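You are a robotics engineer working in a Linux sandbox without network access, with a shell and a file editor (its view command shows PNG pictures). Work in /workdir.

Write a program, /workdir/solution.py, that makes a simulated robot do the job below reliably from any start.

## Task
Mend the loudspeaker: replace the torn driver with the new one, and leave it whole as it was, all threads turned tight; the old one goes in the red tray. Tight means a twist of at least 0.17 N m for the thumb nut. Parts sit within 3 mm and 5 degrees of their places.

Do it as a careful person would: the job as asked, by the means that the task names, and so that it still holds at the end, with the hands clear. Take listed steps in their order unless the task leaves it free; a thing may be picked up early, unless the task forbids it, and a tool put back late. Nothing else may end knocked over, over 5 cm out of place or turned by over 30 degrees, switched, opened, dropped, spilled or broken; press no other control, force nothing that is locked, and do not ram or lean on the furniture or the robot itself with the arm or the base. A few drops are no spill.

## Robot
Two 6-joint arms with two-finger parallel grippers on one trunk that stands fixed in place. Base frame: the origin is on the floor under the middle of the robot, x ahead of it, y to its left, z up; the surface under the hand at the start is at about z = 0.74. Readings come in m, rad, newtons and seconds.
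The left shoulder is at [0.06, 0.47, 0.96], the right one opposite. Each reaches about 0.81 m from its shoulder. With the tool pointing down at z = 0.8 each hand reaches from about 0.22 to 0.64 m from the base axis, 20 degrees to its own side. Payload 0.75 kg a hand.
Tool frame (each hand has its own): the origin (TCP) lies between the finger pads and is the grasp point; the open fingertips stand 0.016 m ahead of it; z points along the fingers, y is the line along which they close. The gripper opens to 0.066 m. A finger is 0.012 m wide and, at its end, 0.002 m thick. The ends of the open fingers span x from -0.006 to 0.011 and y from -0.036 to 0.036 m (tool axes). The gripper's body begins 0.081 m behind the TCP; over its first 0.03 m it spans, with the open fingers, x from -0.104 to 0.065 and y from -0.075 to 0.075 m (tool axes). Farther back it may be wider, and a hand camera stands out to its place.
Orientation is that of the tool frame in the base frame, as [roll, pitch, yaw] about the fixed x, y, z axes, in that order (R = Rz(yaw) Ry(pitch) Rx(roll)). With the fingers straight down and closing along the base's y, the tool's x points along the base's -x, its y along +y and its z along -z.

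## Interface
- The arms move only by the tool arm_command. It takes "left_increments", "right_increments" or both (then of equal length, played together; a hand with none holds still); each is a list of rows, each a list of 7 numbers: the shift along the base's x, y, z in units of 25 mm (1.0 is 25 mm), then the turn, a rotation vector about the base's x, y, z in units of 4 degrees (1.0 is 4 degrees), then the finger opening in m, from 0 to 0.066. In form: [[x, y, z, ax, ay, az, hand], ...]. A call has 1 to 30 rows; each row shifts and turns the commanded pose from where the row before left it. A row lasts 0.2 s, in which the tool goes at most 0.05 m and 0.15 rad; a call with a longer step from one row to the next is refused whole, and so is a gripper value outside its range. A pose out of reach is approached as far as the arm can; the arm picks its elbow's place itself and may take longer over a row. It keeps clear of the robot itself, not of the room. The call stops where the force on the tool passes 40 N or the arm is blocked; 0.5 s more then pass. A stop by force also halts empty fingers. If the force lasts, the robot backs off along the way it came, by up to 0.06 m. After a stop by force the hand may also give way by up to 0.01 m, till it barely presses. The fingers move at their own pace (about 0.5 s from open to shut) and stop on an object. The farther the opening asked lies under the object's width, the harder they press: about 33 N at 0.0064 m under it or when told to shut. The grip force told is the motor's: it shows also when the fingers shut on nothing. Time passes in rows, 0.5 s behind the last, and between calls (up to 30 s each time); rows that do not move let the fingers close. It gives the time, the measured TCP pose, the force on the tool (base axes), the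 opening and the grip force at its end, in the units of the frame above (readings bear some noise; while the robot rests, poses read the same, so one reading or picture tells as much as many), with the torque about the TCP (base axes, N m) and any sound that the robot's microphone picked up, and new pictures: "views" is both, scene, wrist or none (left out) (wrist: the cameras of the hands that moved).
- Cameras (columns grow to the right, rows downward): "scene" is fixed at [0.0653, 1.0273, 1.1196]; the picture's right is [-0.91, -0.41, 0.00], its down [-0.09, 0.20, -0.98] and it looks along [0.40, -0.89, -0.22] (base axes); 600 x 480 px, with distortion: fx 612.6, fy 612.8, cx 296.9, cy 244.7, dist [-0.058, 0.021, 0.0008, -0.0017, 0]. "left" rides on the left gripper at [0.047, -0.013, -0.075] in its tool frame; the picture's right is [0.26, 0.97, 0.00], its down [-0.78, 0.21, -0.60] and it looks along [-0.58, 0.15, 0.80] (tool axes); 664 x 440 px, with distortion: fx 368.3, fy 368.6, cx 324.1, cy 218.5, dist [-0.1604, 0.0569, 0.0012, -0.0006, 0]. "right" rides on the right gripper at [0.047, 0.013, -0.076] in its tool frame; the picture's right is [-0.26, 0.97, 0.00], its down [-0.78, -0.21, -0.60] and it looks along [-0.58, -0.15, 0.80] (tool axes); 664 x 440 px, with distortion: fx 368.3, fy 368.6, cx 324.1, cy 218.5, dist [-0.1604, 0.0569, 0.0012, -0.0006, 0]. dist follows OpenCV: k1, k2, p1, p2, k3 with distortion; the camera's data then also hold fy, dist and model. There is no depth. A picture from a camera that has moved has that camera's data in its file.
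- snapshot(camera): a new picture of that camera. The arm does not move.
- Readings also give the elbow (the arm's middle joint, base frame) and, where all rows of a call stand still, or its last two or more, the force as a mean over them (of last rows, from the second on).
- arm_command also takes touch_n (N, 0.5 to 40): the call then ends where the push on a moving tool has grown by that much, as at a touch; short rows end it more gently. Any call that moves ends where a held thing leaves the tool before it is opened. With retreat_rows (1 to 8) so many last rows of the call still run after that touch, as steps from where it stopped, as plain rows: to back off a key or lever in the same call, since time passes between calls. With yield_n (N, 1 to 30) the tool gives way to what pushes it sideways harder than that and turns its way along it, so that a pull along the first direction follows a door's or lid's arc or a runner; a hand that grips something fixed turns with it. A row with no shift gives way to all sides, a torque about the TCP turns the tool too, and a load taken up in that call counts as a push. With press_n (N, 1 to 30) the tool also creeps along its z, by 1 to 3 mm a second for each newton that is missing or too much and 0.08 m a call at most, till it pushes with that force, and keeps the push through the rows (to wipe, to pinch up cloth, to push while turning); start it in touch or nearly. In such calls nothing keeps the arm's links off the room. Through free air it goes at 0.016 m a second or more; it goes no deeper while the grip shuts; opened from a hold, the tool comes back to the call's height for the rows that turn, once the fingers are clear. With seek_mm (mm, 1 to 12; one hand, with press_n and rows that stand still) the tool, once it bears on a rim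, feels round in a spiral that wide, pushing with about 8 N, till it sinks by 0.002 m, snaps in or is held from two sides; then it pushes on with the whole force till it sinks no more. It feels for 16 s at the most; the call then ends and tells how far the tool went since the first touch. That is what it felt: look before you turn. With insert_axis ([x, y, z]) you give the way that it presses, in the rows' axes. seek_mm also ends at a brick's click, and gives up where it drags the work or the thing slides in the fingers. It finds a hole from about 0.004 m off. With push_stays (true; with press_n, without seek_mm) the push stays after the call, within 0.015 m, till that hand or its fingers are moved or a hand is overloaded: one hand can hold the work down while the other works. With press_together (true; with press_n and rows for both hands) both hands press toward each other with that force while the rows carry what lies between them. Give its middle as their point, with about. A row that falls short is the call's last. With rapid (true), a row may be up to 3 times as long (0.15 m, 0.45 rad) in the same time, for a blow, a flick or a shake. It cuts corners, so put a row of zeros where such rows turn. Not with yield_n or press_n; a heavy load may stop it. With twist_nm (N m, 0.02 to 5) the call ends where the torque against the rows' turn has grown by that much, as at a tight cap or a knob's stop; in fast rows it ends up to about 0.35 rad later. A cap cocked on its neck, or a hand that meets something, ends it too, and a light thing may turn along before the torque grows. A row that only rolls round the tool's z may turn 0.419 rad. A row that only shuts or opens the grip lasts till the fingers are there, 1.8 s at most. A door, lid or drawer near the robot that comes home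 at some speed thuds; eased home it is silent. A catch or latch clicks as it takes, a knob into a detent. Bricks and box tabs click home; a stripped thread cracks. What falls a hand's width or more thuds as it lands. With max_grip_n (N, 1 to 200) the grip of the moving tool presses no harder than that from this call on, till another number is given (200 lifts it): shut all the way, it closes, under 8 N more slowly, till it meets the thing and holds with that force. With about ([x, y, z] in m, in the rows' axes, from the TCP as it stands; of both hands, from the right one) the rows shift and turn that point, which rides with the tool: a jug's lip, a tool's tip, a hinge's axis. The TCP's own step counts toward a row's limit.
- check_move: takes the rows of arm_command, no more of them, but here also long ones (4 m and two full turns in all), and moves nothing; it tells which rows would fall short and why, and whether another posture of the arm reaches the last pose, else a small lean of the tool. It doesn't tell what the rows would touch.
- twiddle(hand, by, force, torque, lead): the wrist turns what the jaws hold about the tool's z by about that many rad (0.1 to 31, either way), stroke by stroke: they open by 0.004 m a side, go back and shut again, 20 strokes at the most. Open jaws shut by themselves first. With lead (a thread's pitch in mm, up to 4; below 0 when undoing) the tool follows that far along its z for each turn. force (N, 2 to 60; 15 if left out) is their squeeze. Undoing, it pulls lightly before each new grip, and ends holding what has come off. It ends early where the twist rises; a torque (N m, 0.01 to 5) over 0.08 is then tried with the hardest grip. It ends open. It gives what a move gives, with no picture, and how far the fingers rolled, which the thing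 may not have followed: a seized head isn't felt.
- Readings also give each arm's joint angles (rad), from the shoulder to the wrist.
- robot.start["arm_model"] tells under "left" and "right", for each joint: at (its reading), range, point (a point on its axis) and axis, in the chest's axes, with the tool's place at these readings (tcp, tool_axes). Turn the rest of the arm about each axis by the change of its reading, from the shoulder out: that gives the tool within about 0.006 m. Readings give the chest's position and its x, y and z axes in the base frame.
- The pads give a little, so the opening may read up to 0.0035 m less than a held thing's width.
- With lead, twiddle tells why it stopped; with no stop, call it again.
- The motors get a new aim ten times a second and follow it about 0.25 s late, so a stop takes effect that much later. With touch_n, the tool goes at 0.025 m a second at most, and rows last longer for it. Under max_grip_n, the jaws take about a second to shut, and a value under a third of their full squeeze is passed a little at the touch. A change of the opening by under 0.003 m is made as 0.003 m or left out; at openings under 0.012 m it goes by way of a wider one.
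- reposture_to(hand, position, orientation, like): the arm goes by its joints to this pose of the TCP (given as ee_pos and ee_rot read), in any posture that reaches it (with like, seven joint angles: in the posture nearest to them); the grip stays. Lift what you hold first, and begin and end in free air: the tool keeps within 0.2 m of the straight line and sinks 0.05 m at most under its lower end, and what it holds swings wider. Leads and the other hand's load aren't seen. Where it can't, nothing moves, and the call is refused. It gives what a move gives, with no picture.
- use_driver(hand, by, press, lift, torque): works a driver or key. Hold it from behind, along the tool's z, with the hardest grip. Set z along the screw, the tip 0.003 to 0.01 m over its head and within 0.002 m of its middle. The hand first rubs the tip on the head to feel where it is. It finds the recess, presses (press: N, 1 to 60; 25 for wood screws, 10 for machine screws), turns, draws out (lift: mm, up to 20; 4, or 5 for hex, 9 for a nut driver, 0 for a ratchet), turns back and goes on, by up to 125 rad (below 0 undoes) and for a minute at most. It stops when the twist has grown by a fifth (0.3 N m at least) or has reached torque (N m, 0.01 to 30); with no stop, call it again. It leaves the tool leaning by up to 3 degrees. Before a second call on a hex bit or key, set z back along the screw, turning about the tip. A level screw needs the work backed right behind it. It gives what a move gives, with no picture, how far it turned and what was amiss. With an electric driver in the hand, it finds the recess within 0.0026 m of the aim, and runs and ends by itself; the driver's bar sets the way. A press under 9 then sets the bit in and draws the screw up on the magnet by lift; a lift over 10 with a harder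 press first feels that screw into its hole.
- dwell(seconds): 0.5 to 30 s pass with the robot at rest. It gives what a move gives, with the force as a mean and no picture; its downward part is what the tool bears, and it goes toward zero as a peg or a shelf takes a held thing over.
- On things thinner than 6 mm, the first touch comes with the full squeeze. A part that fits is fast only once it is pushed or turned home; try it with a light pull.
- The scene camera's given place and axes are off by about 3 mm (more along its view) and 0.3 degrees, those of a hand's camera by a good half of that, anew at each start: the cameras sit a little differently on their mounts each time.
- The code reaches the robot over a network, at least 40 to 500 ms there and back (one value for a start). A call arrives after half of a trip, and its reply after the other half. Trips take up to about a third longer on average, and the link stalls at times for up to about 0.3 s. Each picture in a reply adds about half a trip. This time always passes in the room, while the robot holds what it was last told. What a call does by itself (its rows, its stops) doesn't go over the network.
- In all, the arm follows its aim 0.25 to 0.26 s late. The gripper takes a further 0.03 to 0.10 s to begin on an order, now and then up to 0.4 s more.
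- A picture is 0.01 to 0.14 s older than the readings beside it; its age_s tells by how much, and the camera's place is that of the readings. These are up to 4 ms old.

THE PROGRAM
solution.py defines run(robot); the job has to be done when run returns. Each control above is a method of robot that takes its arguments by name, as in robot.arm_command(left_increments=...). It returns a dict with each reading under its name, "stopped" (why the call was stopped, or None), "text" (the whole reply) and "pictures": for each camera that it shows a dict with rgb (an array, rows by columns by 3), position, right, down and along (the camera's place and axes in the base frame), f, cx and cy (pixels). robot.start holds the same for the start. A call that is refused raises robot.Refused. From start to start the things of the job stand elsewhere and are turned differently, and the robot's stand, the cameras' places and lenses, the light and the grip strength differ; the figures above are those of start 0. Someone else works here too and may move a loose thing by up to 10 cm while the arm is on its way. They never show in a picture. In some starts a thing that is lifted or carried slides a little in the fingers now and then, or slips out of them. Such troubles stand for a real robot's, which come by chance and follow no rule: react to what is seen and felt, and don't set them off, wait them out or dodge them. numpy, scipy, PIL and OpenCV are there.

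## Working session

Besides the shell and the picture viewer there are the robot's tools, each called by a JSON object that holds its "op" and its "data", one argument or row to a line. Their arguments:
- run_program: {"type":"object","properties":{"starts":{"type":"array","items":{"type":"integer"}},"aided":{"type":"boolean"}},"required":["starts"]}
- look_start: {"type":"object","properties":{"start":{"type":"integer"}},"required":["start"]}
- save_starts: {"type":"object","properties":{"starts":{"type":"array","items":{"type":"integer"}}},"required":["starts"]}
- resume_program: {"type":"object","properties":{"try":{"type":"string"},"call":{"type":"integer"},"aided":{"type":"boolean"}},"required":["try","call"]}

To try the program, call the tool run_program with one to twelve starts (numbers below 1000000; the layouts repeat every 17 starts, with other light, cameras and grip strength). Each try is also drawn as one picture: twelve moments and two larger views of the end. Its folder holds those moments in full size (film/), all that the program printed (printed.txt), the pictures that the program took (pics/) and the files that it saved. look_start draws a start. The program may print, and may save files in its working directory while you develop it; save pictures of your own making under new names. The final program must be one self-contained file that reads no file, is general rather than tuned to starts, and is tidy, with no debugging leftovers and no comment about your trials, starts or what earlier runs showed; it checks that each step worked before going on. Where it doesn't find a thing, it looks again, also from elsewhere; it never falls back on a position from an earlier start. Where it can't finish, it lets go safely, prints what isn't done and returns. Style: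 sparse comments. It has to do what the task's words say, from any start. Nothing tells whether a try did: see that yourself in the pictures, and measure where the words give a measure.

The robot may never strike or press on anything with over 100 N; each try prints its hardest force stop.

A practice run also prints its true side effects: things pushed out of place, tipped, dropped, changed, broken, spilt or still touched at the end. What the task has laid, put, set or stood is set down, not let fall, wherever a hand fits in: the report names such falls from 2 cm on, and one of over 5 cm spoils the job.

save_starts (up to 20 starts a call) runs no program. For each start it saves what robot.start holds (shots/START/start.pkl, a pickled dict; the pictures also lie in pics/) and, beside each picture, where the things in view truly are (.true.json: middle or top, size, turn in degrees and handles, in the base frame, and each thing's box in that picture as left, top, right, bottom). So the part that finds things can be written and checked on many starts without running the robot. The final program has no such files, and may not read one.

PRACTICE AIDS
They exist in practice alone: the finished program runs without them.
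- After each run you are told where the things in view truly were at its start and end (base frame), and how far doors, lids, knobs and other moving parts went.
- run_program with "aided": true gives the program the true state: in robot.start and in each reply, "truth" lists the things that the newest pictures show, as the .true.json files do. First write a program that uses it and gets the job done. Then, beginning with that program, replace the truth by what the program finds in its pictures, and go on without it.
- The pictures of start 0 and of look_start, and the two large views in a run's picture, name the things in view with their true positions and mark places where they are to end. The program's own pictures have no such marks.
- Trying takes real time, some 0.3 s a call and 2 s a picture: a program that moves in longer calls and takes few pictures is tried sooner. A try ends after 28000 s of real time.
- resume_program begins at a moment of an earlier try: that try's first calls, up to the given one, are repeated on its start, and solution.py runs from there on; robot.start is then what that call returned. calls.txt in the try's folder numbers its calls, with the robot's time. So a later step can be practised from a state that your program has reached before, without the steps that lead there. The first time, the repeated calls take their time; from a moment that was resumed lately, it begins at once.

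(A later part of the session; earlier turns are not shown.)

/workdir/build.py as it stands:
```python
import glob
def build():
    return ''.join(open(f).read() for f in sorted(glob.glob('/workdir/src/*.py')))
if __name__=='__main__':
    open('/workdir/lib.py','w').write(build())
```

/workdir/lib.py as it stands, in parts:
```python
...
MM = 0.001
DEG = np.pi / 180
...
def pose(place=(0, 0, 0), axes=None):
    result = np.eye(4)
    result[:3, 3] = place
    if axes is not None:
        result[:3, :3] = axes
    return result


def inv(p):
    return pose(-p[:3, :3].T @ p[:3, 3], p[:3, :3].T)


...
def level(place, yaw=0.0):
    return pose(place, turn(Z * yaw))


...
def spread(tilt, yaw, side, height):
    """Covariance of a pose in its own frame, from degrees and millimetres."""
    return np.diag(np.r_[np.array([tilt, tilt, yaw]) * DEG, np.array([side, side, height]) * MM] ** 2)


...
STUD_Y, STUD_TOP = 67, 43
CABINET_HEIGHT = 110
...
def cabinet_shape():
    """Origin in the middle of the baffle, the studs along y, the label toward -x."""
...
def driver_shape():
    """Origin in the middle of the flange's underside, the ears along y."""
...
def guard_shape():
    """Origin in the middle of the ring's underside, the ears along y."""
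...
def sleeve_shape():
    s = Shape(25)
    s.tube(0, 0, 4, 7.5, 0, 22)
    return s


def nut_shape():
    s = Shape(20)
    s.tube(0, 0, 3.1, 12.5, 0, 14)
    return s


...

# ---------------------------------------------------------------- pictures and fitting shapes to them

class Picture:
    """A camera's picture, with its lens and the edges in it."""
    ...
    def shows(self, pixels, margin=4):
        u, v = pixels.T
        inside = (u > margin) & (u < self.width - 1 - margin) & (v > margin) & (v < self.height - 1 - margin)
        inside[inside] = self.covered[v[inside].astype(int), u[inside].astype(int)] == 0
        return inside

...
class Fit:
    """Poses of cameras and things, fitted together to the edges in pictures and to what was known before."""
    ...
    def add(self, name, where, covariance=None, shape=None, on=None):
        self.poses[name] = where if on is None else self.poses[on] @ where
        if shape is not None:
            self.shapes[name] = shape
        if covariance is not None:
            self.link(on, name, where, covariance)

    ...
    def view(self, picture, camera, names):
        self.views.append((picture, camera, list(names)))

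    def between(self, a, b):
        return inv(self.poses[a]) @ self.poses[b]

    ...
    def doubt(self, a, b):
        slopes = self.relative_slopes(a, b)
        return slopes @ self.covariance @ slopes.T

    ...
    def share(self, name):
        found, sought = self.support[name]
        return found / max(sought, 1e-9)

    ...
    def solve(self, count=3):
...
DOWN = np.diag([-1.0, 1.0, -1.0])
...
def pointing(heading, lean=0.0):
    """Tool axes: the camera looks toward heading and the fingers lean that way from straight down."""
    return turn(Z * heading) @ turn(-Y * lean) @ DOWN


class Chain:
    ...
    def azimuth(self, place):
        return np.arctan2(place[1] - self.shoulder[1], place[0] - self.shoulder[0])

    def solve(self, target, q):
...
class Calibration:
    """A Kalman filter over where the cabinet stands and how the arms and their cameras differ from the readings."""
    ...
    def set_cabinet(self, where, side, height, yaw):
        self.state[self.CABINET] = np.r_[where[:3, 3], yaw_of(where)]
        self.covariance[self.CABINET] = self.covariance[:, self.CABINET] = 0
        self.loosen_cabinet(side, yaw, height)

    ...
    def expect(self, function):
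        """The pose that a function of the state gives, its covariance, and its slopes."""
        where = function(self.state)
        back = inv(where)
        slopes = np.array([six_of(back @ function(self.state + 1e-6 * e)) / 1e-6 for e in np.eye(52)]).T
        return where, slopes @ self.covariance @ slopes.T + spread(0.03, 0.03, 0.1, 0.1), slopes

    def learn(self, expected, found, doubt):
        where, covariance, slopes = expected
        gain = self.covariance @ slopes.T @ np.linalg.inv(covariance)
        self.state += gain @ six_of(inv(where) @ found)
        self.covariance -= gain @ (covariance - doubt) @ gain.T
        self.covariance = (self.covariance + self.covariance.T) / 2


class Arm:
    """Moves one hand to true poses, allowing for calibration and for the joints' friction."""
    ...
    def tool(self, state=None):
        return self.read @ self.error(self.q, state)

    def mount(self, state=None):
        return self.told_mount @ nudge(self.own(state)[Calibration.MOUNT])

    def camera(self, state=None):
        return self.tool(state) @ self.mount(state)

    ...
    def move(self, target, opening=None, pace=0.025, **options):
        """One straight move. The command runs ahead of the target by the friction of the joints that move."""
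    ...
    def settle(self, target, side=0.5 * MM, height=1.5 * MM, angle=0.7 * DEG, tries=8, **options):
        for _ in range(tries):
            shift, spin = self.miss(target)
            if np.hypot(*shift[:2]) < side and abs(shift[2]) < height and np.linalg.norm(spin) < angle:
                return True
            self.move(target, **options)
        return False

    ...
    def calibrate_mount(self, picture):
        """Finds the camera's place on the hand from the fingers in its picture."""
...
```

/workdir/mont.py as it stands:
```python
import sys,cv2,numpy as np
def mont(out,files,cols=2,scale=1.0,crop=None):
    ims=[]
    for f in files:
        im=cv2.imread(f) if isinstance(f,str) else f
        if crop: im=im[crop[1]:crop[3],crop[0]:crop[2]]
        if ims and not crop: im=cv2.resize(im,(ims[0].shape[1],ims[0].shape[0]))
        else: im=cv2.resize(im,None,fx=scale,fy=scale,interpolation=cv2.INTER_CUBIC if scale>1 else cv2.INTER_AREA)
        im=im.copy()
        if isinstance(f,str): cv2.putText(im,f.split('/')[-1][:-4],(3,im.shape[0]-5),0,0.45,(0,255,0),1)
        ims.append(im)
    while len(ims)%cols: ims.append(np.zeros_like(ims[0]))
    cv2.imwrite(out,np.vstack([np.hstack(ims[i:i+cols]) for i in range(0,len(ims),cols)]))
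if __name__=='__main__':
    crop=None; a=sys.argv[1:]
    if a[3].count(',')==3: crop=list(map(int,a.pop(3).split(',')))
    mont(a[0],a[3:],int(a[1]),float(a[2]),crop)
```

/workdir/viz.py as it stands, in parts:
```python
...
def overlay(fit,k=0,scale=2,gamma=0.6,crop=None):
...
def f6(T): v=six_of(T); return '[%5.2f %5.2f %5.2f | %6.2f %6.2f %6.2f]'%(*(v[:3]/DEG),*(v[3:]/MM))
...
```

View /workdir/v/a.png

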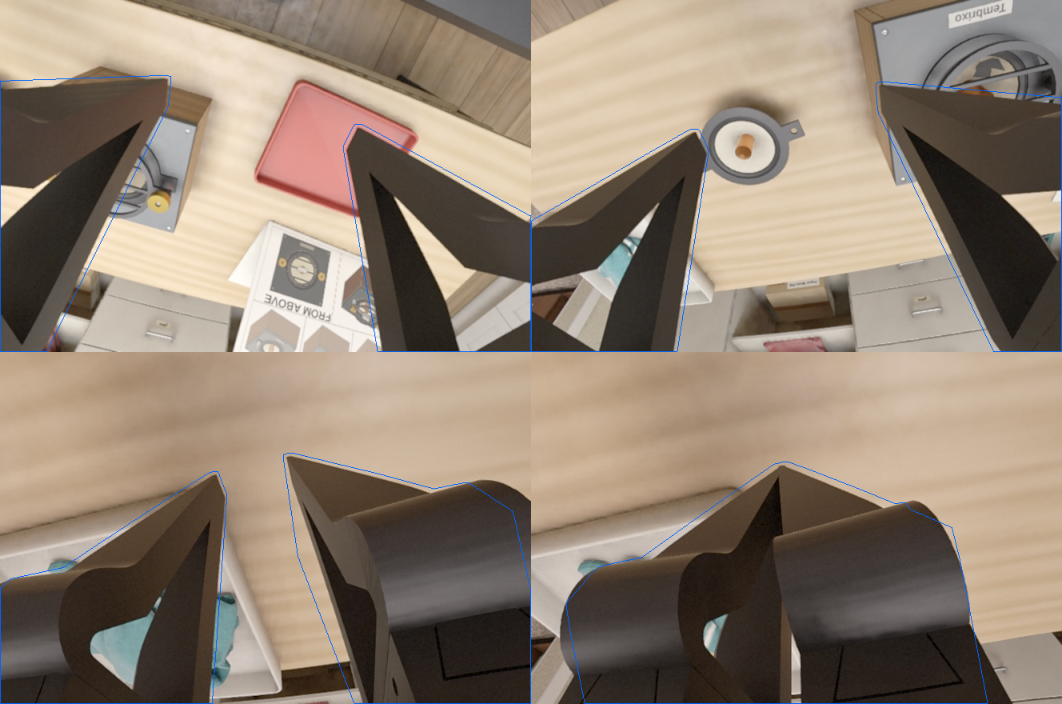

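```bash
cd /workdir; cat > src/e_bench.py <<'E'


# ---------------------------------------------------------------- what is where

FIXED = spread(1e-3, 1e-3, 1e-3, 1e-3)
SEATED = spread(0.2, 0.7, 0.6, 0.2)


class Part:
    """A loose part. Its pose is given in the frame of what carries it: "cabinet", "table" or an arm."""

    def __init__(self, name, shape, seat):
        self.name, self.shape, self.seat = name, shape, seat
        self.on, self.where, self.doubt = "cabinet", seat, SEATED
        self.share = self.sought = 0.0

    def put(self, on, where, doubt):
        self.on, self.where, self.doubt = on, where, doubt


class Bench:
    """Keeps track of the cabinet and the parts through the hands' cameras."""

    def __init__(self, robot):
        self.robot = robot
        self.calibration = Calibration()
        self.arms = [Arm(robot, side, self.calibration) for side in ("left", "right")]
        self.cabinet_shape = cabinet_shape()
        studs = {"left": STUD_Y * MM, "right": -STUD_Y * MM}
        self.nuts = [Part(k + " nut", nut_shape(), pose((0, y, 31 * MM))) for k, y in studs.items()]
        self.sleeves = [Part(k + " sleeve", sleeve_shape(), pose((0, y, 4 * MM))) for k, y in studs.items()]
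        self.guard = Part("guard", guard_shape(), pose((0, 0, 26 * MM)))
        self.torn = Part("torn driver", driver_shape(), pose())
        self.parts = self.nuts + self.sleeves + [self.guard, self.torn]
        for arm in self.arms:
            arm.calibrate_mount(Picture(robot.start["pictures"][arm.side]))

    @property
    def cabinet(self):
        return self.calibration.cabinet()

    @property
    def table_height(self):
        return self.cabinet[2, 3] - CABINET_HEIGHT * MM

    def place_of(self, part):
        if isinstance(part.on, Arm):
            return part.on.tool() @ part.where
        return self.cabinet @ part.where if part.on == "cabinet" else part.where

    def look(self, arm, picture=None):
        """Takes a picture and corrects the calibration and the poses of all that it shows."""
        picture = picture or arm.picture()
        calibration = self.calibration
        expected = calibration.expect(lambda state: inv(arm.camera(state)) @ calibration.cabinet(state))
        fit = Fit()
        fit.add("camera", arm.camera(), FIXED)
        fit.add("cabinet", *expected[:2], self.cabinet_shape, on="camera")
        for part in self.parts:
            if part.on is arm:
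                fit.add(part.name, inv(arm.mount()) @ part.where, part.doubt, part.shape, on="camera")
            elif part.on == "cabinet":
                fit.add(part.name, part.where, part.doubt, part.shape, on="cabinet")
            elif part.on == "table" and np.linalg.norm(part.where[:3, 3] - arm.camera()[:3, 3]) < 0.3:
                fit.add(part.name, part.where, part.doubt, part.shape)
        fit.view(picture, "camera", fit.shapes)
        fit.solve()
        self.cabinet_seen = fit.support["cabinet"][0] > 25 and fit.share("cabinet") > 0.35
        if self.cabinet_seen:
            calibration.learn(expected, fit.between("camera", "cabinet"), fit.doubt("camera", "cabinet"))
        for part in self.parts:
            part.share = part.sought = 0.0
            if part.name in fit.poses:
                part.share, part.sought = fit.share(part.name), fit.support[part.name][1]
                if part.share > 0.35 and part.sought > 15:
                    if part.on == "cabinet":
                        part.where = fit.between("cabinet", part.name)
                    else:
                        part.where = (arm.mount() if part.on is arm else arm.camera()) @ fit.between("camera", part.name)
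        return fit
E
python3 build.py
cat > harness.py <<'E'
import sys, pickle, time, os
sys.path.insert(0,'/workdir')
import lib
from viz import *
LOG=open('log.txt','w')
def say(*a): print(*a,file=LOG,flush=True)
class Rec:
    """records the replies; pictures go to PNG"""
    def __init__(s,robot): s.r=robot; s.start=robot.start; s.Refused=robot.Refused; s.n=0; s.f=open('rec.pkl','wb'); s.dump('start',{},robot.start); s.truth=robot.start.get('truth',[])
    def dump(s,name,k,r):
        r=dict(r); r['pictures']={c:dict(p,rgb=cv2.imencode('.png',p['rgb'])[1]) for c,p in r.get('pictures',{}).items()}
        pickle.dump((name,k,r),s.f); s.f.flush()
    def __getattr__(s,name):
        def call(**k):
            r=getattr(s.r,name)(**k); s.n+=1; s.dump(name,k,r); s.last=r
            if r.get('truth'): s.truth=r['truth']
            h=k.get('hand') or next((x[:-11] for x in k if x.endswith('_increments')),None)
            if h and name!='check_move':
                opt={a:b for a,b in k.items() if not a.endswith('increments') and a not in('views','hand')}
                rows=np.array(k.get(h+'_increments',[[0]*7])); d=rows.sum(0)
                extra=[l for l in r['text'].split('\n') if not l.startswith(('time_s','left_','right_','chest','left joints','right joints','truth'))]
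                say(f"  #{s.n} t{r['time_s']:.0f} {name[:4]} {h[0]} n{len(rows)} d{(d[:3]*25).round(1)} r{np.linalg.norm(d[3:6])*4:.0f} {opt or ''} -> {(np.array(r[h+'_ee_pos'])*1000).round(1)} F{np.round(r.get(h+'_mean force',r[h+'_ft_force']),1)} T{r[h+'_ft_torque']} w{r[h+'_gripper_width']*1000:.1f} g{r[h+'_grasp_force']:.0f}",*extra)
            return r
        return call
    def show(s,*names):
        for t in s.truth:
            if 'centre' in t and any(n in t['name'] for n in names): say('     TRUTH',t['name'],t['centre'],t['yaw'],t['tilt'])
def hook(rec):
    os.makedirs('ov',exist_ok=True); old=lib.Bench.look
    def look(self,arm,*a,**k):
        c0=inv(arm.camera())@self.cabinet; t=time.time()
        f=old(self,arm,*a,**k)
        cv2.imwrite(f'ov/{rec.n:04d}.jpg',overlay(f,scale=1.5))
        say(f'  look #{rec.n} {arm.side[0]} {time.time()-t:.1f}s cab {f.share("cabinet"):.2f}/{f.support["cabinet"][1]:.0f} jump',f6(inv(c0)@inv(arm.camera())@self.cabinet),' '.join(f'{p.name[0]}{p.name.split()[-1][0]}:{p.share:.2f}/{p.sought:.0f}' for p in self.parts if p.sought>0),*[f'\n      held {p.name} '+f6(p.where@pose(axes=DOWN)) for p in self.parts if p.on is arm])
        return f
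    lib.Bench.look=look
def begin(robot):
    rec=Rec(robot); hook(rec); b=Bench(rec)
    c=[t for t in rec.truth if 'cabinet' in t['name'] and 'centre' in t][0]
    b.calibration.set_cabinet(level((*c['centre'][:2],.85),(c['yaw']+90)*DEG),.0005,.0003,.003)
    return rec,b
E
cat > solution.py <<'E'
import sys; sys.path.insert(0,'/workdir')
from harness import *
def run(robot):
    rec,b=begin(robot); arm=b.arms[1]; nut=b.nuts[1]
    def rel(): say('   tool in cab',f6(inv(b.cabinet)@arm.tool()@pose(axes=DOWN)))
    c=b.cabinet[:3,3]
    arm.move(pose(c+[-.05,-.1,.12],pointing(30*DEG,5*DEG))); b.look(arm)
    p=b.place_of(nut)[:3,3]; head=arm.chain.azimuth(p)
    at=lambda h:pose(b.place_of(nut)[:3,3]+Z*(.020+h),pointing(head))
    arm.move(at(.025),.04); b.look(arm); say(arm.settle(at(.025))); b.look(arm); rel()
    arm.move(at(0),pace=.008); say(arm.settle(at(0),height=1*MM)); b.look(arm); rel()
    arm.call('twiddle',hand='right',by=-0.8,force=30,lead=-1.0); rel(); b.look(arm); rec.show('nut','cab')
    arm.call('twiddle',hand='right',by=-3.14,force=30,lead=-1.0); rel(); b.look(arm); rec.show('nut','cab')
    for i in range(3):
        nut.doubt=spread(.5,1,.5,3)
        arm.call('twiddle',hand='right',by=-12.56,force=30,lead=-1.0); rel(); b.look(arm); rec.show('nut','cab'); say(f6(nut.where))
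E
```

```text
(no output)
```

{"op": "run_program", "data": {
  "starts": [0],
  "aided": true
}}

```text
start 0: the program crashed; ended at 2 s after 2 calls; force stops 0; side effects: none; picture: runs/005_start0/film.png
truly, at the start (base frame, m): new driver middle [0.364, -0.266, 0.774], turned -99.0 degrees; spacer sleeve middle [0.41, 0.067, 0.865], turned -90.0 degrees; spacer sleeve middle [0.41, -0.067, 0.865], turned -90.0 degrees; speaker guard middle [0.41, 0.0, 0.885], turned -90.0 degrees; thumb nut middle [0.41, 0.067, 0.888], turned -90.0 degrees; thumb nut middle [0.41, -0.067, 0.888], turned -90.0 degrees; torn driver middle [0.41, 0.0, 0.836], turned -90.0 degrees; red tray top [0.393, 0.32, 0.745], turned -109.0 degrees; loudspeaker cabinet middle [0.41, 0.0, 0.816], turned -90.0 degrees; red tray middle [0.393, 0.32, 0.754], turned -109.0 degrees; loudspeaker leaflet middle [0.637, 0.403, 0.873], turned -90.0 degrees
truly, at the end (base frame, m): new driver middle [0.364, -0.266, 0.774], turned -99.0 degrees; spacer sleeve middle [0.41, 0.067, 0.865], turned -90.0 degrees; spacer sleeve middle [0.41, -0.067, 0.865], turned -90.0 degrees; speaker guard middle [0.41, 0.0, 0.885], turned -90.0 degrees; thumb nut middle [0.41, 0.067, 0.888], turned -90.0 degrees; thumb nut middle [0.41, -0.067, 0.888], turned -90.0 degrees; torn driver middle [0.41, 0.0, 0.836], turned -90.0 degrees; red tray top [0.393, 0.32, 0.745], turned -109.0 degrees; loudspeaker cabinet middle [0.41, 0.0, 0.816], turned -90.0 degrees; red tray middle [0.393, 0.32, 0.754], turned -109.0 degrees; fittings tray middle [0.375, -0.1, 0.578], turned -90.0 degrees; loudspeaker leaflet middle [0.637, 0.403, 0.873], turned -90.0 degrees
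Traceback (most recent call last):
  File "solution.py", line 7, in run
    arm.move(pose(c+[-.05,-.1,.12],pointing(30*DEG,5*DEG))); b.look(arm)
                                                             ~~~~~~^^^^^
  File "/workdir/harness.py", line 32, in look
    f=old(self,arm,*a,**k)
  File "/workdir/lib.py", line 851, in look
    picture = picture or arm.picture()
                         ~~~~~~~~~~~^^
  File "/workdir/lib.py", line 770, in picture
    picture = Picture(self.call("snapshot", camera=self.side)["pictures"][self.side])
                      ~~~~~~~~~^^^^^^^^^^^^^^^^^^^^^^^^^^^^^^
  File "/workdir/lib.py", line 716, in call
    self.take(getattr(self.robot, control)(**arguments))
    ~~~~~~~~~^^^^^^^^^^^^^^^^^^^^^^^^^^^^^^^^^^^^^^^^^^^
  File "/workdir/lib.py", line 669, in take
    self.read = pose(reply[self.side + "_ee_pos"],
                     ~~~~~^^^^^^^^^^^^^^^^^^^^^^^
KeyError: 'right_ee_pos'
```

```bash
cd /workdir; cat > last.sh <<'E'
ls -d /workdir/runs/*/ | tail -${1:-1} | head -1
E
cat $(sh last.sh)log.txt
```

```text
  #1 t2 arm_ r n6 d[ 37.6  41.6 -58. ] r30  -> [ 356.8 -100.4  966.3] F[-2.4 -3.  -0.1] T[-0.02, 0.07, -0.02] w65.9 g0
```

```bash
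cd /workdir; sed -i 's/picture = Picture(self.call("snapshot", camera=self.side)\["pictures"\]\[self.side\])/picture = Picture(self.robot.snapshot(camera=self.side)["pictures"][self.side])/' src/d_arm.py; python3 build.py; wc -l src/*
```

```text
   79 src/a_geom.py
  192 src/b_shapes.py
  266 src/c_vision.py
  261 src/d_arm.py
   80 src/e_bench.py
  878 total
```

{"op": "run_program", "data": {
  "starts": [0],
  "aided": true
}}

```text
start 0: the program ran to its end; ended at 214 s after 29 calls; force stops 0; side effects: none; picture: runs/006_start0/film.png
truly, at the start (base frame, m): new driver middle [0.364, -0.266, 0.774], turned -99.0 degrees; spacer sleeve middle [0.41, 0.067, 0.865], turned -90.0 degrees; spacer sleeve middle [0.41, -0.067, 0.865], turned -90.0 degrees; speaker guard middle [0.41, 0.0, 0.885], turned -90.0 degrees; thumb nut middle [0.41, 0.067, 0.888], turned -90.0 degrees; thumb nut middle [0.41, -0.067, 0.888], turned -90.0 degrees; torn driver middle [0.41, 0.0, 0.836], turned -90.0 degrees; red tray top [0.393, 0.32, 0.745], turned -109.0 degrees; loudspeaker cabinet middle [0.41, 0.0, 0.816], turned -90.0 degrees; red tray middle [0.393, 0.32, 0.754], turned -109.0 degrees; loudspeaker leaflet middle [0.637, 0.403, 0.873], turned -90.0 degrees
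truly, at the end (base frame, m): new driver middle [0.364, -0.266, 0.774], turned -99.0 degrees; spacer sleeve middle [0.415, 0.059, 0.865], turned -95.0 degrees; spacer sleeve middle [0.404, -0.074, 0.865], turned -94.0 degrees; speaker guard middle [0.41, -0.008, 0.885], turned -94.0 degrees; thumb nut middle [0.415, 0.059, 0.888], turned -93.0 degrees; thumb nut middle [0.404, -0.075, 0.891], turned -10.0 degrees; torn driver middle [0.41, -0.008, 0.836], turned -95.0 degrees; red tray top [0.393, 0.32, 0.745], turned -109.0 degrees; loudspeaker cabinet middle [0.41, -0.008, 0.816], turned -95.0 degrees; fittings tray middle [0.375, -0.1, 0.578], turned -90.0 degrees; red tray middle [0.393, 0.32, 0.754], turned -109.0 degrees; valve tray middle [0.375, 0.195, 0.579], turned -90.0 degrees; loudspeaker leaflet middle [0.637, 0.403, 0.873], turned -90.0 degrees
```

```bash
cd /workdir; cat $(sh last.sh)log.txt
```

```text
  #1 t2 arm_ r n6 d[ 37.6  41.6 -58. ] r30  -> [ 357.8 -100.9  966.5] F[-2.  -2.6  0.1] T[-0.02, 0.07, -0.02] w65.9 g0
  look #2 r 1.6s cab 0.71/449 jump [ 0.35  1.59 -1.45 |  -0.89  -2.28   0.60] rn:0.64/91 rs:0.43/17 gg:0.76/437 td:0.80/285
  #3 t4 arm_ r n4 d[ 51.6  29.7 -41.4] r19  -> [410.6 -69.1 923.6] F[-3.4 -3.4 -1.4] T[0.04, -0.09, 0.0] w40.0 g0
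  look #4 r 1.5s cab 0.72/332 jump [ 0.22  0.03 -0.03 |  -0.02  -0.07  -0.24] rn:0.65/133 rs:0.72/13 gg:0.70/663 td:0.68/379
  #5 t6 arm_ r n2 d[-1.2 -0.1  7.9] r1  -> [410.8 -69.8 922.8] F[2.7 4.2 0.7] T[-0.02, 0.04, 0.02] w40.0 g0
  #6 t7 arm_ r n2 d[-0.9  1.2  4.1] r1  -> [409.7 -68.9 922.2] F[ 1.8  3.4 -0.8] T[-0.01, 0.04, -0.01] w40.0 g0
  #7 t8 arm_ r n2 d[1.1 1.3 7.2] r1  -> [410.4 -68.7 927.1] F[ 0.7  1.8 -2. ] T[0.0, 0.01, 0.0] w40.0 g0
  #8 t9 arm_ r n2 d[-0.8  0.1 -6.7] r1  -> [410.  -68.3 927.6] F[-0.3 -0.5 -1.7] T[0.05, -0.07, -0.01] w40.0 g0
True
  look #9 r 1.5s cab 0.74/327 jump [ 0.02  0.02  0.01 |  -0.09  -0.14   0.09] rn:0.68/129 rs:0.59/12 gg:0.71/676 td:0.70/396
   tool in cab [-0.08 -0.14 49.00 |   0.15 -65.76  76.56]
  #10 t11 arm_ r n6 d[ -1.1  -2.2 -35.9] r1  -> [408.1 -68.7 903.8] F[-0.7 -1.2  1. ] T[0.01, -0.05, 0.01] w40.0 g0
  #11 t12 arm_ r n2 d[ 1.8  0.5 -1.9] r1  -> [409.7 -69.7 899.2] F[-3.1 -3.9 -0.4] T[0.12, -0.02, 0.02] w40.0 g0
  #12 t13 arm_ r n2 d[0.4 2.4 9.7] r1  -> [409.9 -69.1 900.5] F[ 0.2 -0.1 -0.4] T[-0.03, 0.02, 0.02] w40.0 g0
  #13 t14 arm_ r n2 d[0.9 0.6 4.3] r1  -> [409.5 -66.9 901.8] F[-0.6 -1.2 -1.2] T[0.01, -0.08, 0.02] w40.0 g0
  #14 t15 arm_ r n2 d[ 0.2 -3.1 -0.9] r1  -> [410.4 -67.8 902. ] F[2.7 2.3 1.1] T[0.0, 0.03, -0.02] w40.0 g0
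  #15 t16 arm_ r n2 d[-0.3 -0.8 -0.2] r0  -> [410.3 -69.4 901. ] F[3.7 3.5 0. ] T[-0.08, 0.09, -0.02] w40.0 g0
  #16 t17 arm_ r n2 d[0.  3.1 3. ] r1  -> [411.2 -67.3 903.9] F[2.  2.6 0. ] T[-0.09, 0.04, -0.02] w40.0 g0
  #17 t18 arm_ r n2 d[-1.1 -1.7 -2.7] r0  -> [410.5 -69.1 900.2] F[4.7 4.6 0.5] T[-0.06, 0.1, 0.02] w40.0 g0
  #18 t19 arm_ r n2 d[0.5 1.9 3.5] r0  -> [411.1 -68.  902.4] F[ 2.   2.4 -1. ] T[-0.01, -0.02, 0.01] w40.0 g0
False
  look #19 r 1.4s cab 0.69/307 jump [ 0.15  0.06  0.05 |  -0.21   0.17   0.13] rn:0.63/156 rs:0.74/21 gg:0.68/637 td:0.70/377
   tool in cab [-0.01 -0.23 48.77 |   1.17 -65.72  51.39]
  #20 t25 twid r n1 d[0 0 0] r0 {'by': -0.8, 'force': 30, 'lead': -1.0} -> [409.7 -67.5 904.6] F[ 0.8  1.1 -1.2] T[0.05, -0.07, -0.04] w37.4 g0 fingers rolled: -0.803 strokes: 1
   tool in cab [ 0.06 -0.20 94.69 |  -0.33 -65.24  53.54]
  look #21 r 2.0s cab 0.57/406 jump [-0.08 -0.21  0.11 |  -0.21   0.63   0.24] ln:0.63/82 rn:0.65/153 ls:0.73/12 rs:0.71/19 gg:0.69/644 td:0.71/300
     TRUTH thumb nut [0.41, 0.067, 0.888] -90.0 0
     TRUTH thumb nut [0.41, -0.067, 0.888] -44.0 0
     TRUTH loudspeaker cabinet [0.41, 0.0, 0.816] -90.0 0
  #22 t68 twid r n1 d[0 0 0] r0 {'by': -3.14, 'force': 30, 'lead': -1.0} -> [409.6 -69.5 899. ] F[0.9 1.  0.5] T[-0.07, 0.09, 0.01] w36.7 g0 fingers rolled: -3.142 strokes: 5
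   tool in cab [ 0.94 -0.11 70.55 |  -0.34 -67.74  47.67]
  look #23 r 2.0s cab 0.57/375 jump [-0.14  0.07  0.08 |  -0.23   0.25  -0.10] ln:0.53/19 rn:0.70/156 rs:0.74/22 gg:0.69/598 td:0.66/285
     TRUTH thumb nut [0.41, 0.067, 0.888] -90.0 0
     TRUTH thumb nut [0.41, -0.067, 0.888] 136.0 0
     TRUTH loudspeaker cabinet [0.41, 0.0, 0.816] -90.0 0
  #24 t140 twid r n1 d[0 0 0] r0 {'by': -12.56, 'force': 30, 'lead': -1.0} -> [411.1 -70.4 900.9] F[-2.3 -2.6 -1.4] T[0.06, -0.08, 0.0] w65.7 g0 fingers rolled: -6.737 strokes: 5
   tool in cab [ 0.44  0.40 93.59 |   1.33 -68.68  49.60]
  look #25 r 2.0s cab 0.57/439 jump [ 0.06 -0.16  0.64 |   0.85   0.20   0.02] ln:0.61/81 rn:0.62/170 ls:0.76/10 rs:0.77/21 gg:0.70/1009 td:0.73/513
     TRUTH thumb nut [0.41, 0.067, 0.888] -89.0 0
     TRUTH thumb nut [0.412, -0.067, 0.889] -180.0 0
     TRUTH loudspeaker cabinet [0.411, 0.0, 0.816] -89.0 0
[-0.65  0.17  0.00 |   0.14 -66.68  32.24]
  #26 t212 twid r n1 d[0 0 0] r0 {'by': -12.56, 'force': 30, 'lead': -1.0} -> [424.4 -74.8 903.8] F[-0.1 -0.3  0.7] T[-0.02, 0.07, 0.05] w0.0 g26 fingers rolled: -9.233 strokes: 6 stopped: the grip shut on nothing
   tool in cab [-0.02  0.41 155.91 |  14.22 -73.04  52.62]
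  look #27 r 2.1s cab 0.09/236 jump [-0.00 -0.00 -0.00 |   0.00   0.00   0.00] rs:0.17/14 gg:0.55/395 td:0.69/306
     TRUTH thumb nut [0.415, 0.059, 0.888] -93.0 0
     TRUTH thumb nut [0.404, -0.075, 0.891] -10.0 0
     TRUTH loudspeaker cabinet [0.41, -0.008, 0.816] -95.0 0
[-0.65  0.17  0.00 |   0.14 -66.68  32.24]
  #28 t214 twid r n1 d[0 0 0] r0 {'by': -12.56, 'force': 30, 'lead': -1.0} -> [424.3 -74.7 903.5] F[-0.1 -0.   0.6] T[-0.07, 0.01, 0.02] w0.0 g25 fingers rolled: 0.0 strokes: 0 stopped: the jaws are shut, and hold nothing
   tool in cab [ 0.15  0.45 155.91 |  14.12 -72.94  52.32]
  look #29 r 1.4s cab 0.08/233 jump [-0.00 -0.00  0.00 |  -0.00   0.00   0.00] rs:0.20/10 gg:0.56/396 td:0.69/306
     TRUTH thumb nut [0.415, 0.059, 0.888] -93.0 0
     TRUTH thumb nut [0.404, -0.075, 0.891] -10.0 0
     TRUTH loudspeaker cabinet [0.41, -0.008, 0.816] -95.0 0
[-0.65  0.17  0.00 |   0.14 -66.68  32.24]
```

```bash
cd /workdir; cat > solution.py <<'E'
import sys; sys.path.insert(0,'/workdir')
from harness import *
def run(robot):
    cal=Calibration(); arm=Arm(robot,'right',cal); ch=arm.chain
    Q=lambda: ch.solve(arm.read,arm.q)
    for place,R in(([.41,-.1,.93],pointing(.8)),([.40,-.3,.86],pointing(.4,.2))):
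        arm.move(pose(place,R)); q0=Q(); say('arrived',(q0*1000).round(1))
        for t in(.5,1,3):
            arm.call('dwell',seconds=t); say('  dwell',t,((Q()-q0)*1000).round(1))
        q0=Q(); qc=q0.copy()
        for j,st in((0,1),(1,4),(2,3),(3,2),(4,2),(5,1.5)):
            o=[]
            for s in [1]*12+[-1]*18+[1]*6:
                qn=qc.copy(); qn[j]+=s*st/1000
                arm.rows([ch.at(qc),ch.at(qn)],[.066]); qc=qn; o.append((Q()-q0)*1000)
            o=np.array(o); say('joint',j,'step',st,' '.join('%.1f'%v for v in o[:,j]),'| others range',np.ptp(o,axis=0).round(1))
E
```

```text
(no output)
```

{"op": "run_program", "data": {
  "starts": [0]
}}

```text
start 0: the program ran to its end; ended at 355 s after 440 calls; force stops 0; side effects: none; picture: runs/007_start0/film.png
truly, at the start (base frame, m): new driver middle [0.364, -0.266, 0.774], turned -99.0 degrees; spacer sleeve middle [0.41, 0.067, 0.865], turned -90.0 degrees; spacer sleeve middle [0.41, -0.067, 0.865], turned -90.0 degrees; speaker guard middle [0.41, 0.0, 0.885], turned -90.0 degrees; thumb nut middle [0.41, 0.067, 0.888], turned -90.0 degrees; thumb nut middle [0.41, -0.067, 0.888], turned -90.0 degrees; torn driver middle [0.41, 0.0, 0.836], turned -90.0 degrees; red tray top [0.393, 0.32, 0.745], turned -109.0 degrees; loudspeaker cabinet middle [0.41, 0.0, 0.816], turned -90.0 degrees; red tray middle [0.393, 0.32, 0.754], turned -109.0 degrees; loudspeaker leaflet middle [0.637, 0.403, 0.873], turned -90.0 degrees
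truly, at the end (base frame, m): new driver middle [0.364, -0.266, 0.774], turned -99.0 degrees; spacer sleeve middle [0.41, 0.067, 0.865], turned -90.0 degrees; spacer sleeve middle [0.41, -0.067, 0.865], turned -90.0 degrees; speaker guard middle [0.41, 0.0, 0.885], turned -90.0 degrees; thumb nut middle [0.41, 0.067, 0.888], turned -90.0 degrees; thumb nut middle [0.41, -0.067, 0.888], turned -90.0 degrees; torn driver middle [0.41, 0.0, 0.836], turned -90.0 degrees; red tray top [0.393, 0.32, 0.745], turned -109.0 degrees; loudspeaker cabinet middle [0.41, 0.0, 0.816], turned -90.0 degrees; red tray middle [0.393, 0.32, 0.754], turned -109.0 degrees; fittings tray middle [0.375, -0.1, 0.578], turned -90.0 degrees; teal t-shirt middle [0.64, -0.59, 0.767], its own corners (two of the hem, then the upper outer ends) [[0.663, -0.641, 0.748], [0.634, -0.586, 0.747], [0.702, -0.558, 0.746], [0.525, -0.634, 0.746]], the middle of its top edge [0.605, -0.545, 0.747], 22% lying open; shirt basket middle [0.63, -0.592, 0.76], turned -90.0 degrees; loudspeaker leaflet middle [0.637, 0.403, 0.873], turned -90.0 degrees
```

```bash
cd /workdir; cat $(sh last.sh)log.txt
```

```text
arrived [ 806.2  577.1 1172.2   13.  1404.9    5.7]
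  dwell 0.5 [-0.1  0.8 -1.4 -0.   0.6 -0.1]
  dwell 1 [-0.2  1.1 -2.2 -0.   0.1 -0.2]
  dwell 3 [-0.2  4.2 -5.8 -0.   0.7 -0.2]
joint 0 step 1 -0.1 0.0 -0.0 -0.2 -0.1 0.0 2.8 4.1 4.1 6.0 6.5 6.4 6.4 6.5 6.5 6.5 6.5 6.5 6.5 6.4 3.9 3.7 3.7 1.8 -0.5 -0.9 -0.0 -0.0 -0.4 -1.7 -2.0 -2.9 -3.1 -3.1 -3.1 -2.9 | others range [ 9.6  9.5 15.   6.1  7.6  7.3]
joint 1 step 4 7.3 8.9 12.8 17.3 22.3 26.0 33.9 34.3 37.0 41.2 47.0 47.3 47.4 49.5 49.3 50.0 49.7 49.0 49.5 47.8 47.3 44.4 33.6 32.1 26.5 26.1 24.7 23.9 15.6 12.6 12.4 11.3 10.2 10.5 9.8 11.1 | others range [ 3.4 42.7 13.9  5.1 15.2  3.4]
joint 2 step 3 -8.8 -9.1 -3.0 1.2 5.8 6.5 6.4 8.1 13.6 14.5 21.7 26.9 27.8 26.7 21.5 13.4 12.7 14.2 10.9 10.4 -1.0 -4.1 -4.2 -9.7 -16.3 -17.0 -24.9 -24.7 -25.4 -22.1 -23.5 -27.1 -26.9 -17.3 -14.8 -12.7 | others range [ 3.1  3.  54.9  6.3 13.3  2.7]
joint 3 step 2 -4.1 -0.0 3.1 5.1 5.1 10.1 10.1 12.2 12.2 19.3 19.3 19.3 19.3 19.3 19.3 19.3 15.2 12.2 12.2 5.0 7.1 7.1 7.1 7.1 -2.1 -2.1 -2.0 -8.1 -9.2 -9.2 -9.2 -9.2 -9.2 -9.2 -2.1 -2.1 | others range [ 1.4  3.6  8.5 28.5  9.2  3.8]
joint 4 step 2 8.6 7.6 5.3 5.8 7.8 9.4 9.2 8.8 10.4 19.3 24.3 21.9 22.2 22.7 24.4 25.1 22.8 22.8 21.3 20.6 21.0 6.0 6.0 6.4 3.5 4.2 6.0 -1.4 -0.7 -0.3 -0.7 -3.6 -3.9 -3.6 -4.2 -5.1 | others range [ 1.3  3.2 12.6  2.1 30.2  3.4]
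joint 5 step 1.5 -3.8 -3.8 2.1 2.1 2.1 2.1 1.9 2.1 6.8 6.7 6.8 13.7 13.7 13.7 13.7 13.7 6.8 6.8 6.8 6.8 6.8 6.8 4.1 3.9 3.9 -4.0 -4.0 -4.0 -3.9 -9.8 -9.8 -9.8 -9.8 -10.9 -4.9 -4.9 | others range [ 0.9  2.6  8.5  2.   9.8 24.6]
arrived [ 469.2  136.4 2102.4  -20.1  698.    84.8]
  dwell 0.5 [-0.1 -0.6  0.4  0.   0.2 -0.2]
  dwell 1 [ 0.  -0.8  0.7  0.   0.1  0. ]
  dwell 3 [ 0.  -1.9  1.4  0.   0.5 -0. ]
joint 0 step 1 0.1 0.1 0.1 0.2 2.9 2.7 5.1 5.6 5.8 5.7 5.9 8.9 8.9 8.9 8.9 6.9 6.9 4.6 4.9 4.9 4.6 4.6 4.6 1.8 1.5 -0.2 -1.3 -2.4 -2.4 -2.4 -1.4 -0.9 -2.0 -2.3 -2.3 -2.3 | others range [11.3  4.9  2.2  7.2  6.1 16.7]
joint 1 step 4 -4.7 -5.3 -3.1 -0.9 4.2 5.8 12.1 15.2 17.3 19.7 28.9 29.4 29.2 29.5 29.5 29.7 29.5 29.5 27.7 26.8 16.7 15.5 12.5 6.5 5.2 -0.3 -4.4 -8.5 -11.6 -15.2 -15.3 -15.0 -16.6 -16.3 -15.2 -15.5 | others range [ 5.3 46.3  5.8 12.6  6.6 16.4]
joint 2 step 3 4.5 8.6 10.5 11.1 10.5 11.4 17.9 18.9 25.5 25.3 28.9 33.1 32.2 32.2 31.3 29.7 23.5 21.8 20.3 19.7 13.1 10.9 9.2 6.3 1.9 -0.5 -0.8 -1.4 -6.8 -11.9 -12.2 -10.7 -9.3 -8.2 -1.0 0.1 | others range [ 2.1  6.4 45.4  4.1  7.5  7.1]
joint 3 step 2 2.0 1.7 7.4 7.2 7.6 7.9 7.9 17.3 17.3 17.3 16.4 22.4 22.6 22.7 22.7 11.8 11.0 12.8 12.9 10.5 10.5 10.5 -3.5 -3.7 -3.9 -3.9 0.7 0.7 -14.8 -14.8 -14.8 -14.8 -4.9 -4.8 -1.0 -1.0 | others range [ 3.2  2.3  4.1 37.5  6.9 16.2]
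joint 4 step 2 -4.2 -4.3 -1.5 -1.5 -2.0 0.7 4.2 4.2 3.7 7.1 6.6 11.1 10.8 13.6 14.0 14.4 16.0 8.3 6.0 5.9 5.6 5.6 5.9 -5.1 -5.5 -5.5 -5.5 -5.5 -10.5 -10.5 -10.9 -14.5 -13.0 -11.7 -12.1 -12.2 | others range [ 5.2  1.8  6.1 14.  30.5 24.6]
joint 5 step 1.5 -9.1 4.4 3.9 3.9 3.9 6.5 6.6 15.9 16.0 16.0 15.7 15.8 15.7 16.0 16.0 13.3 13.3 13.1 6.3 6.1 6.1 7.5 7.5 4.0 -3.3 -3.6 -3.4 -3.4 -3.4 -11.7 -11.7 -11.9 1.1 1.1 1.4 1.4 | others range [ 3.3  1.5  2.6  7.  11.9 28. ]
```

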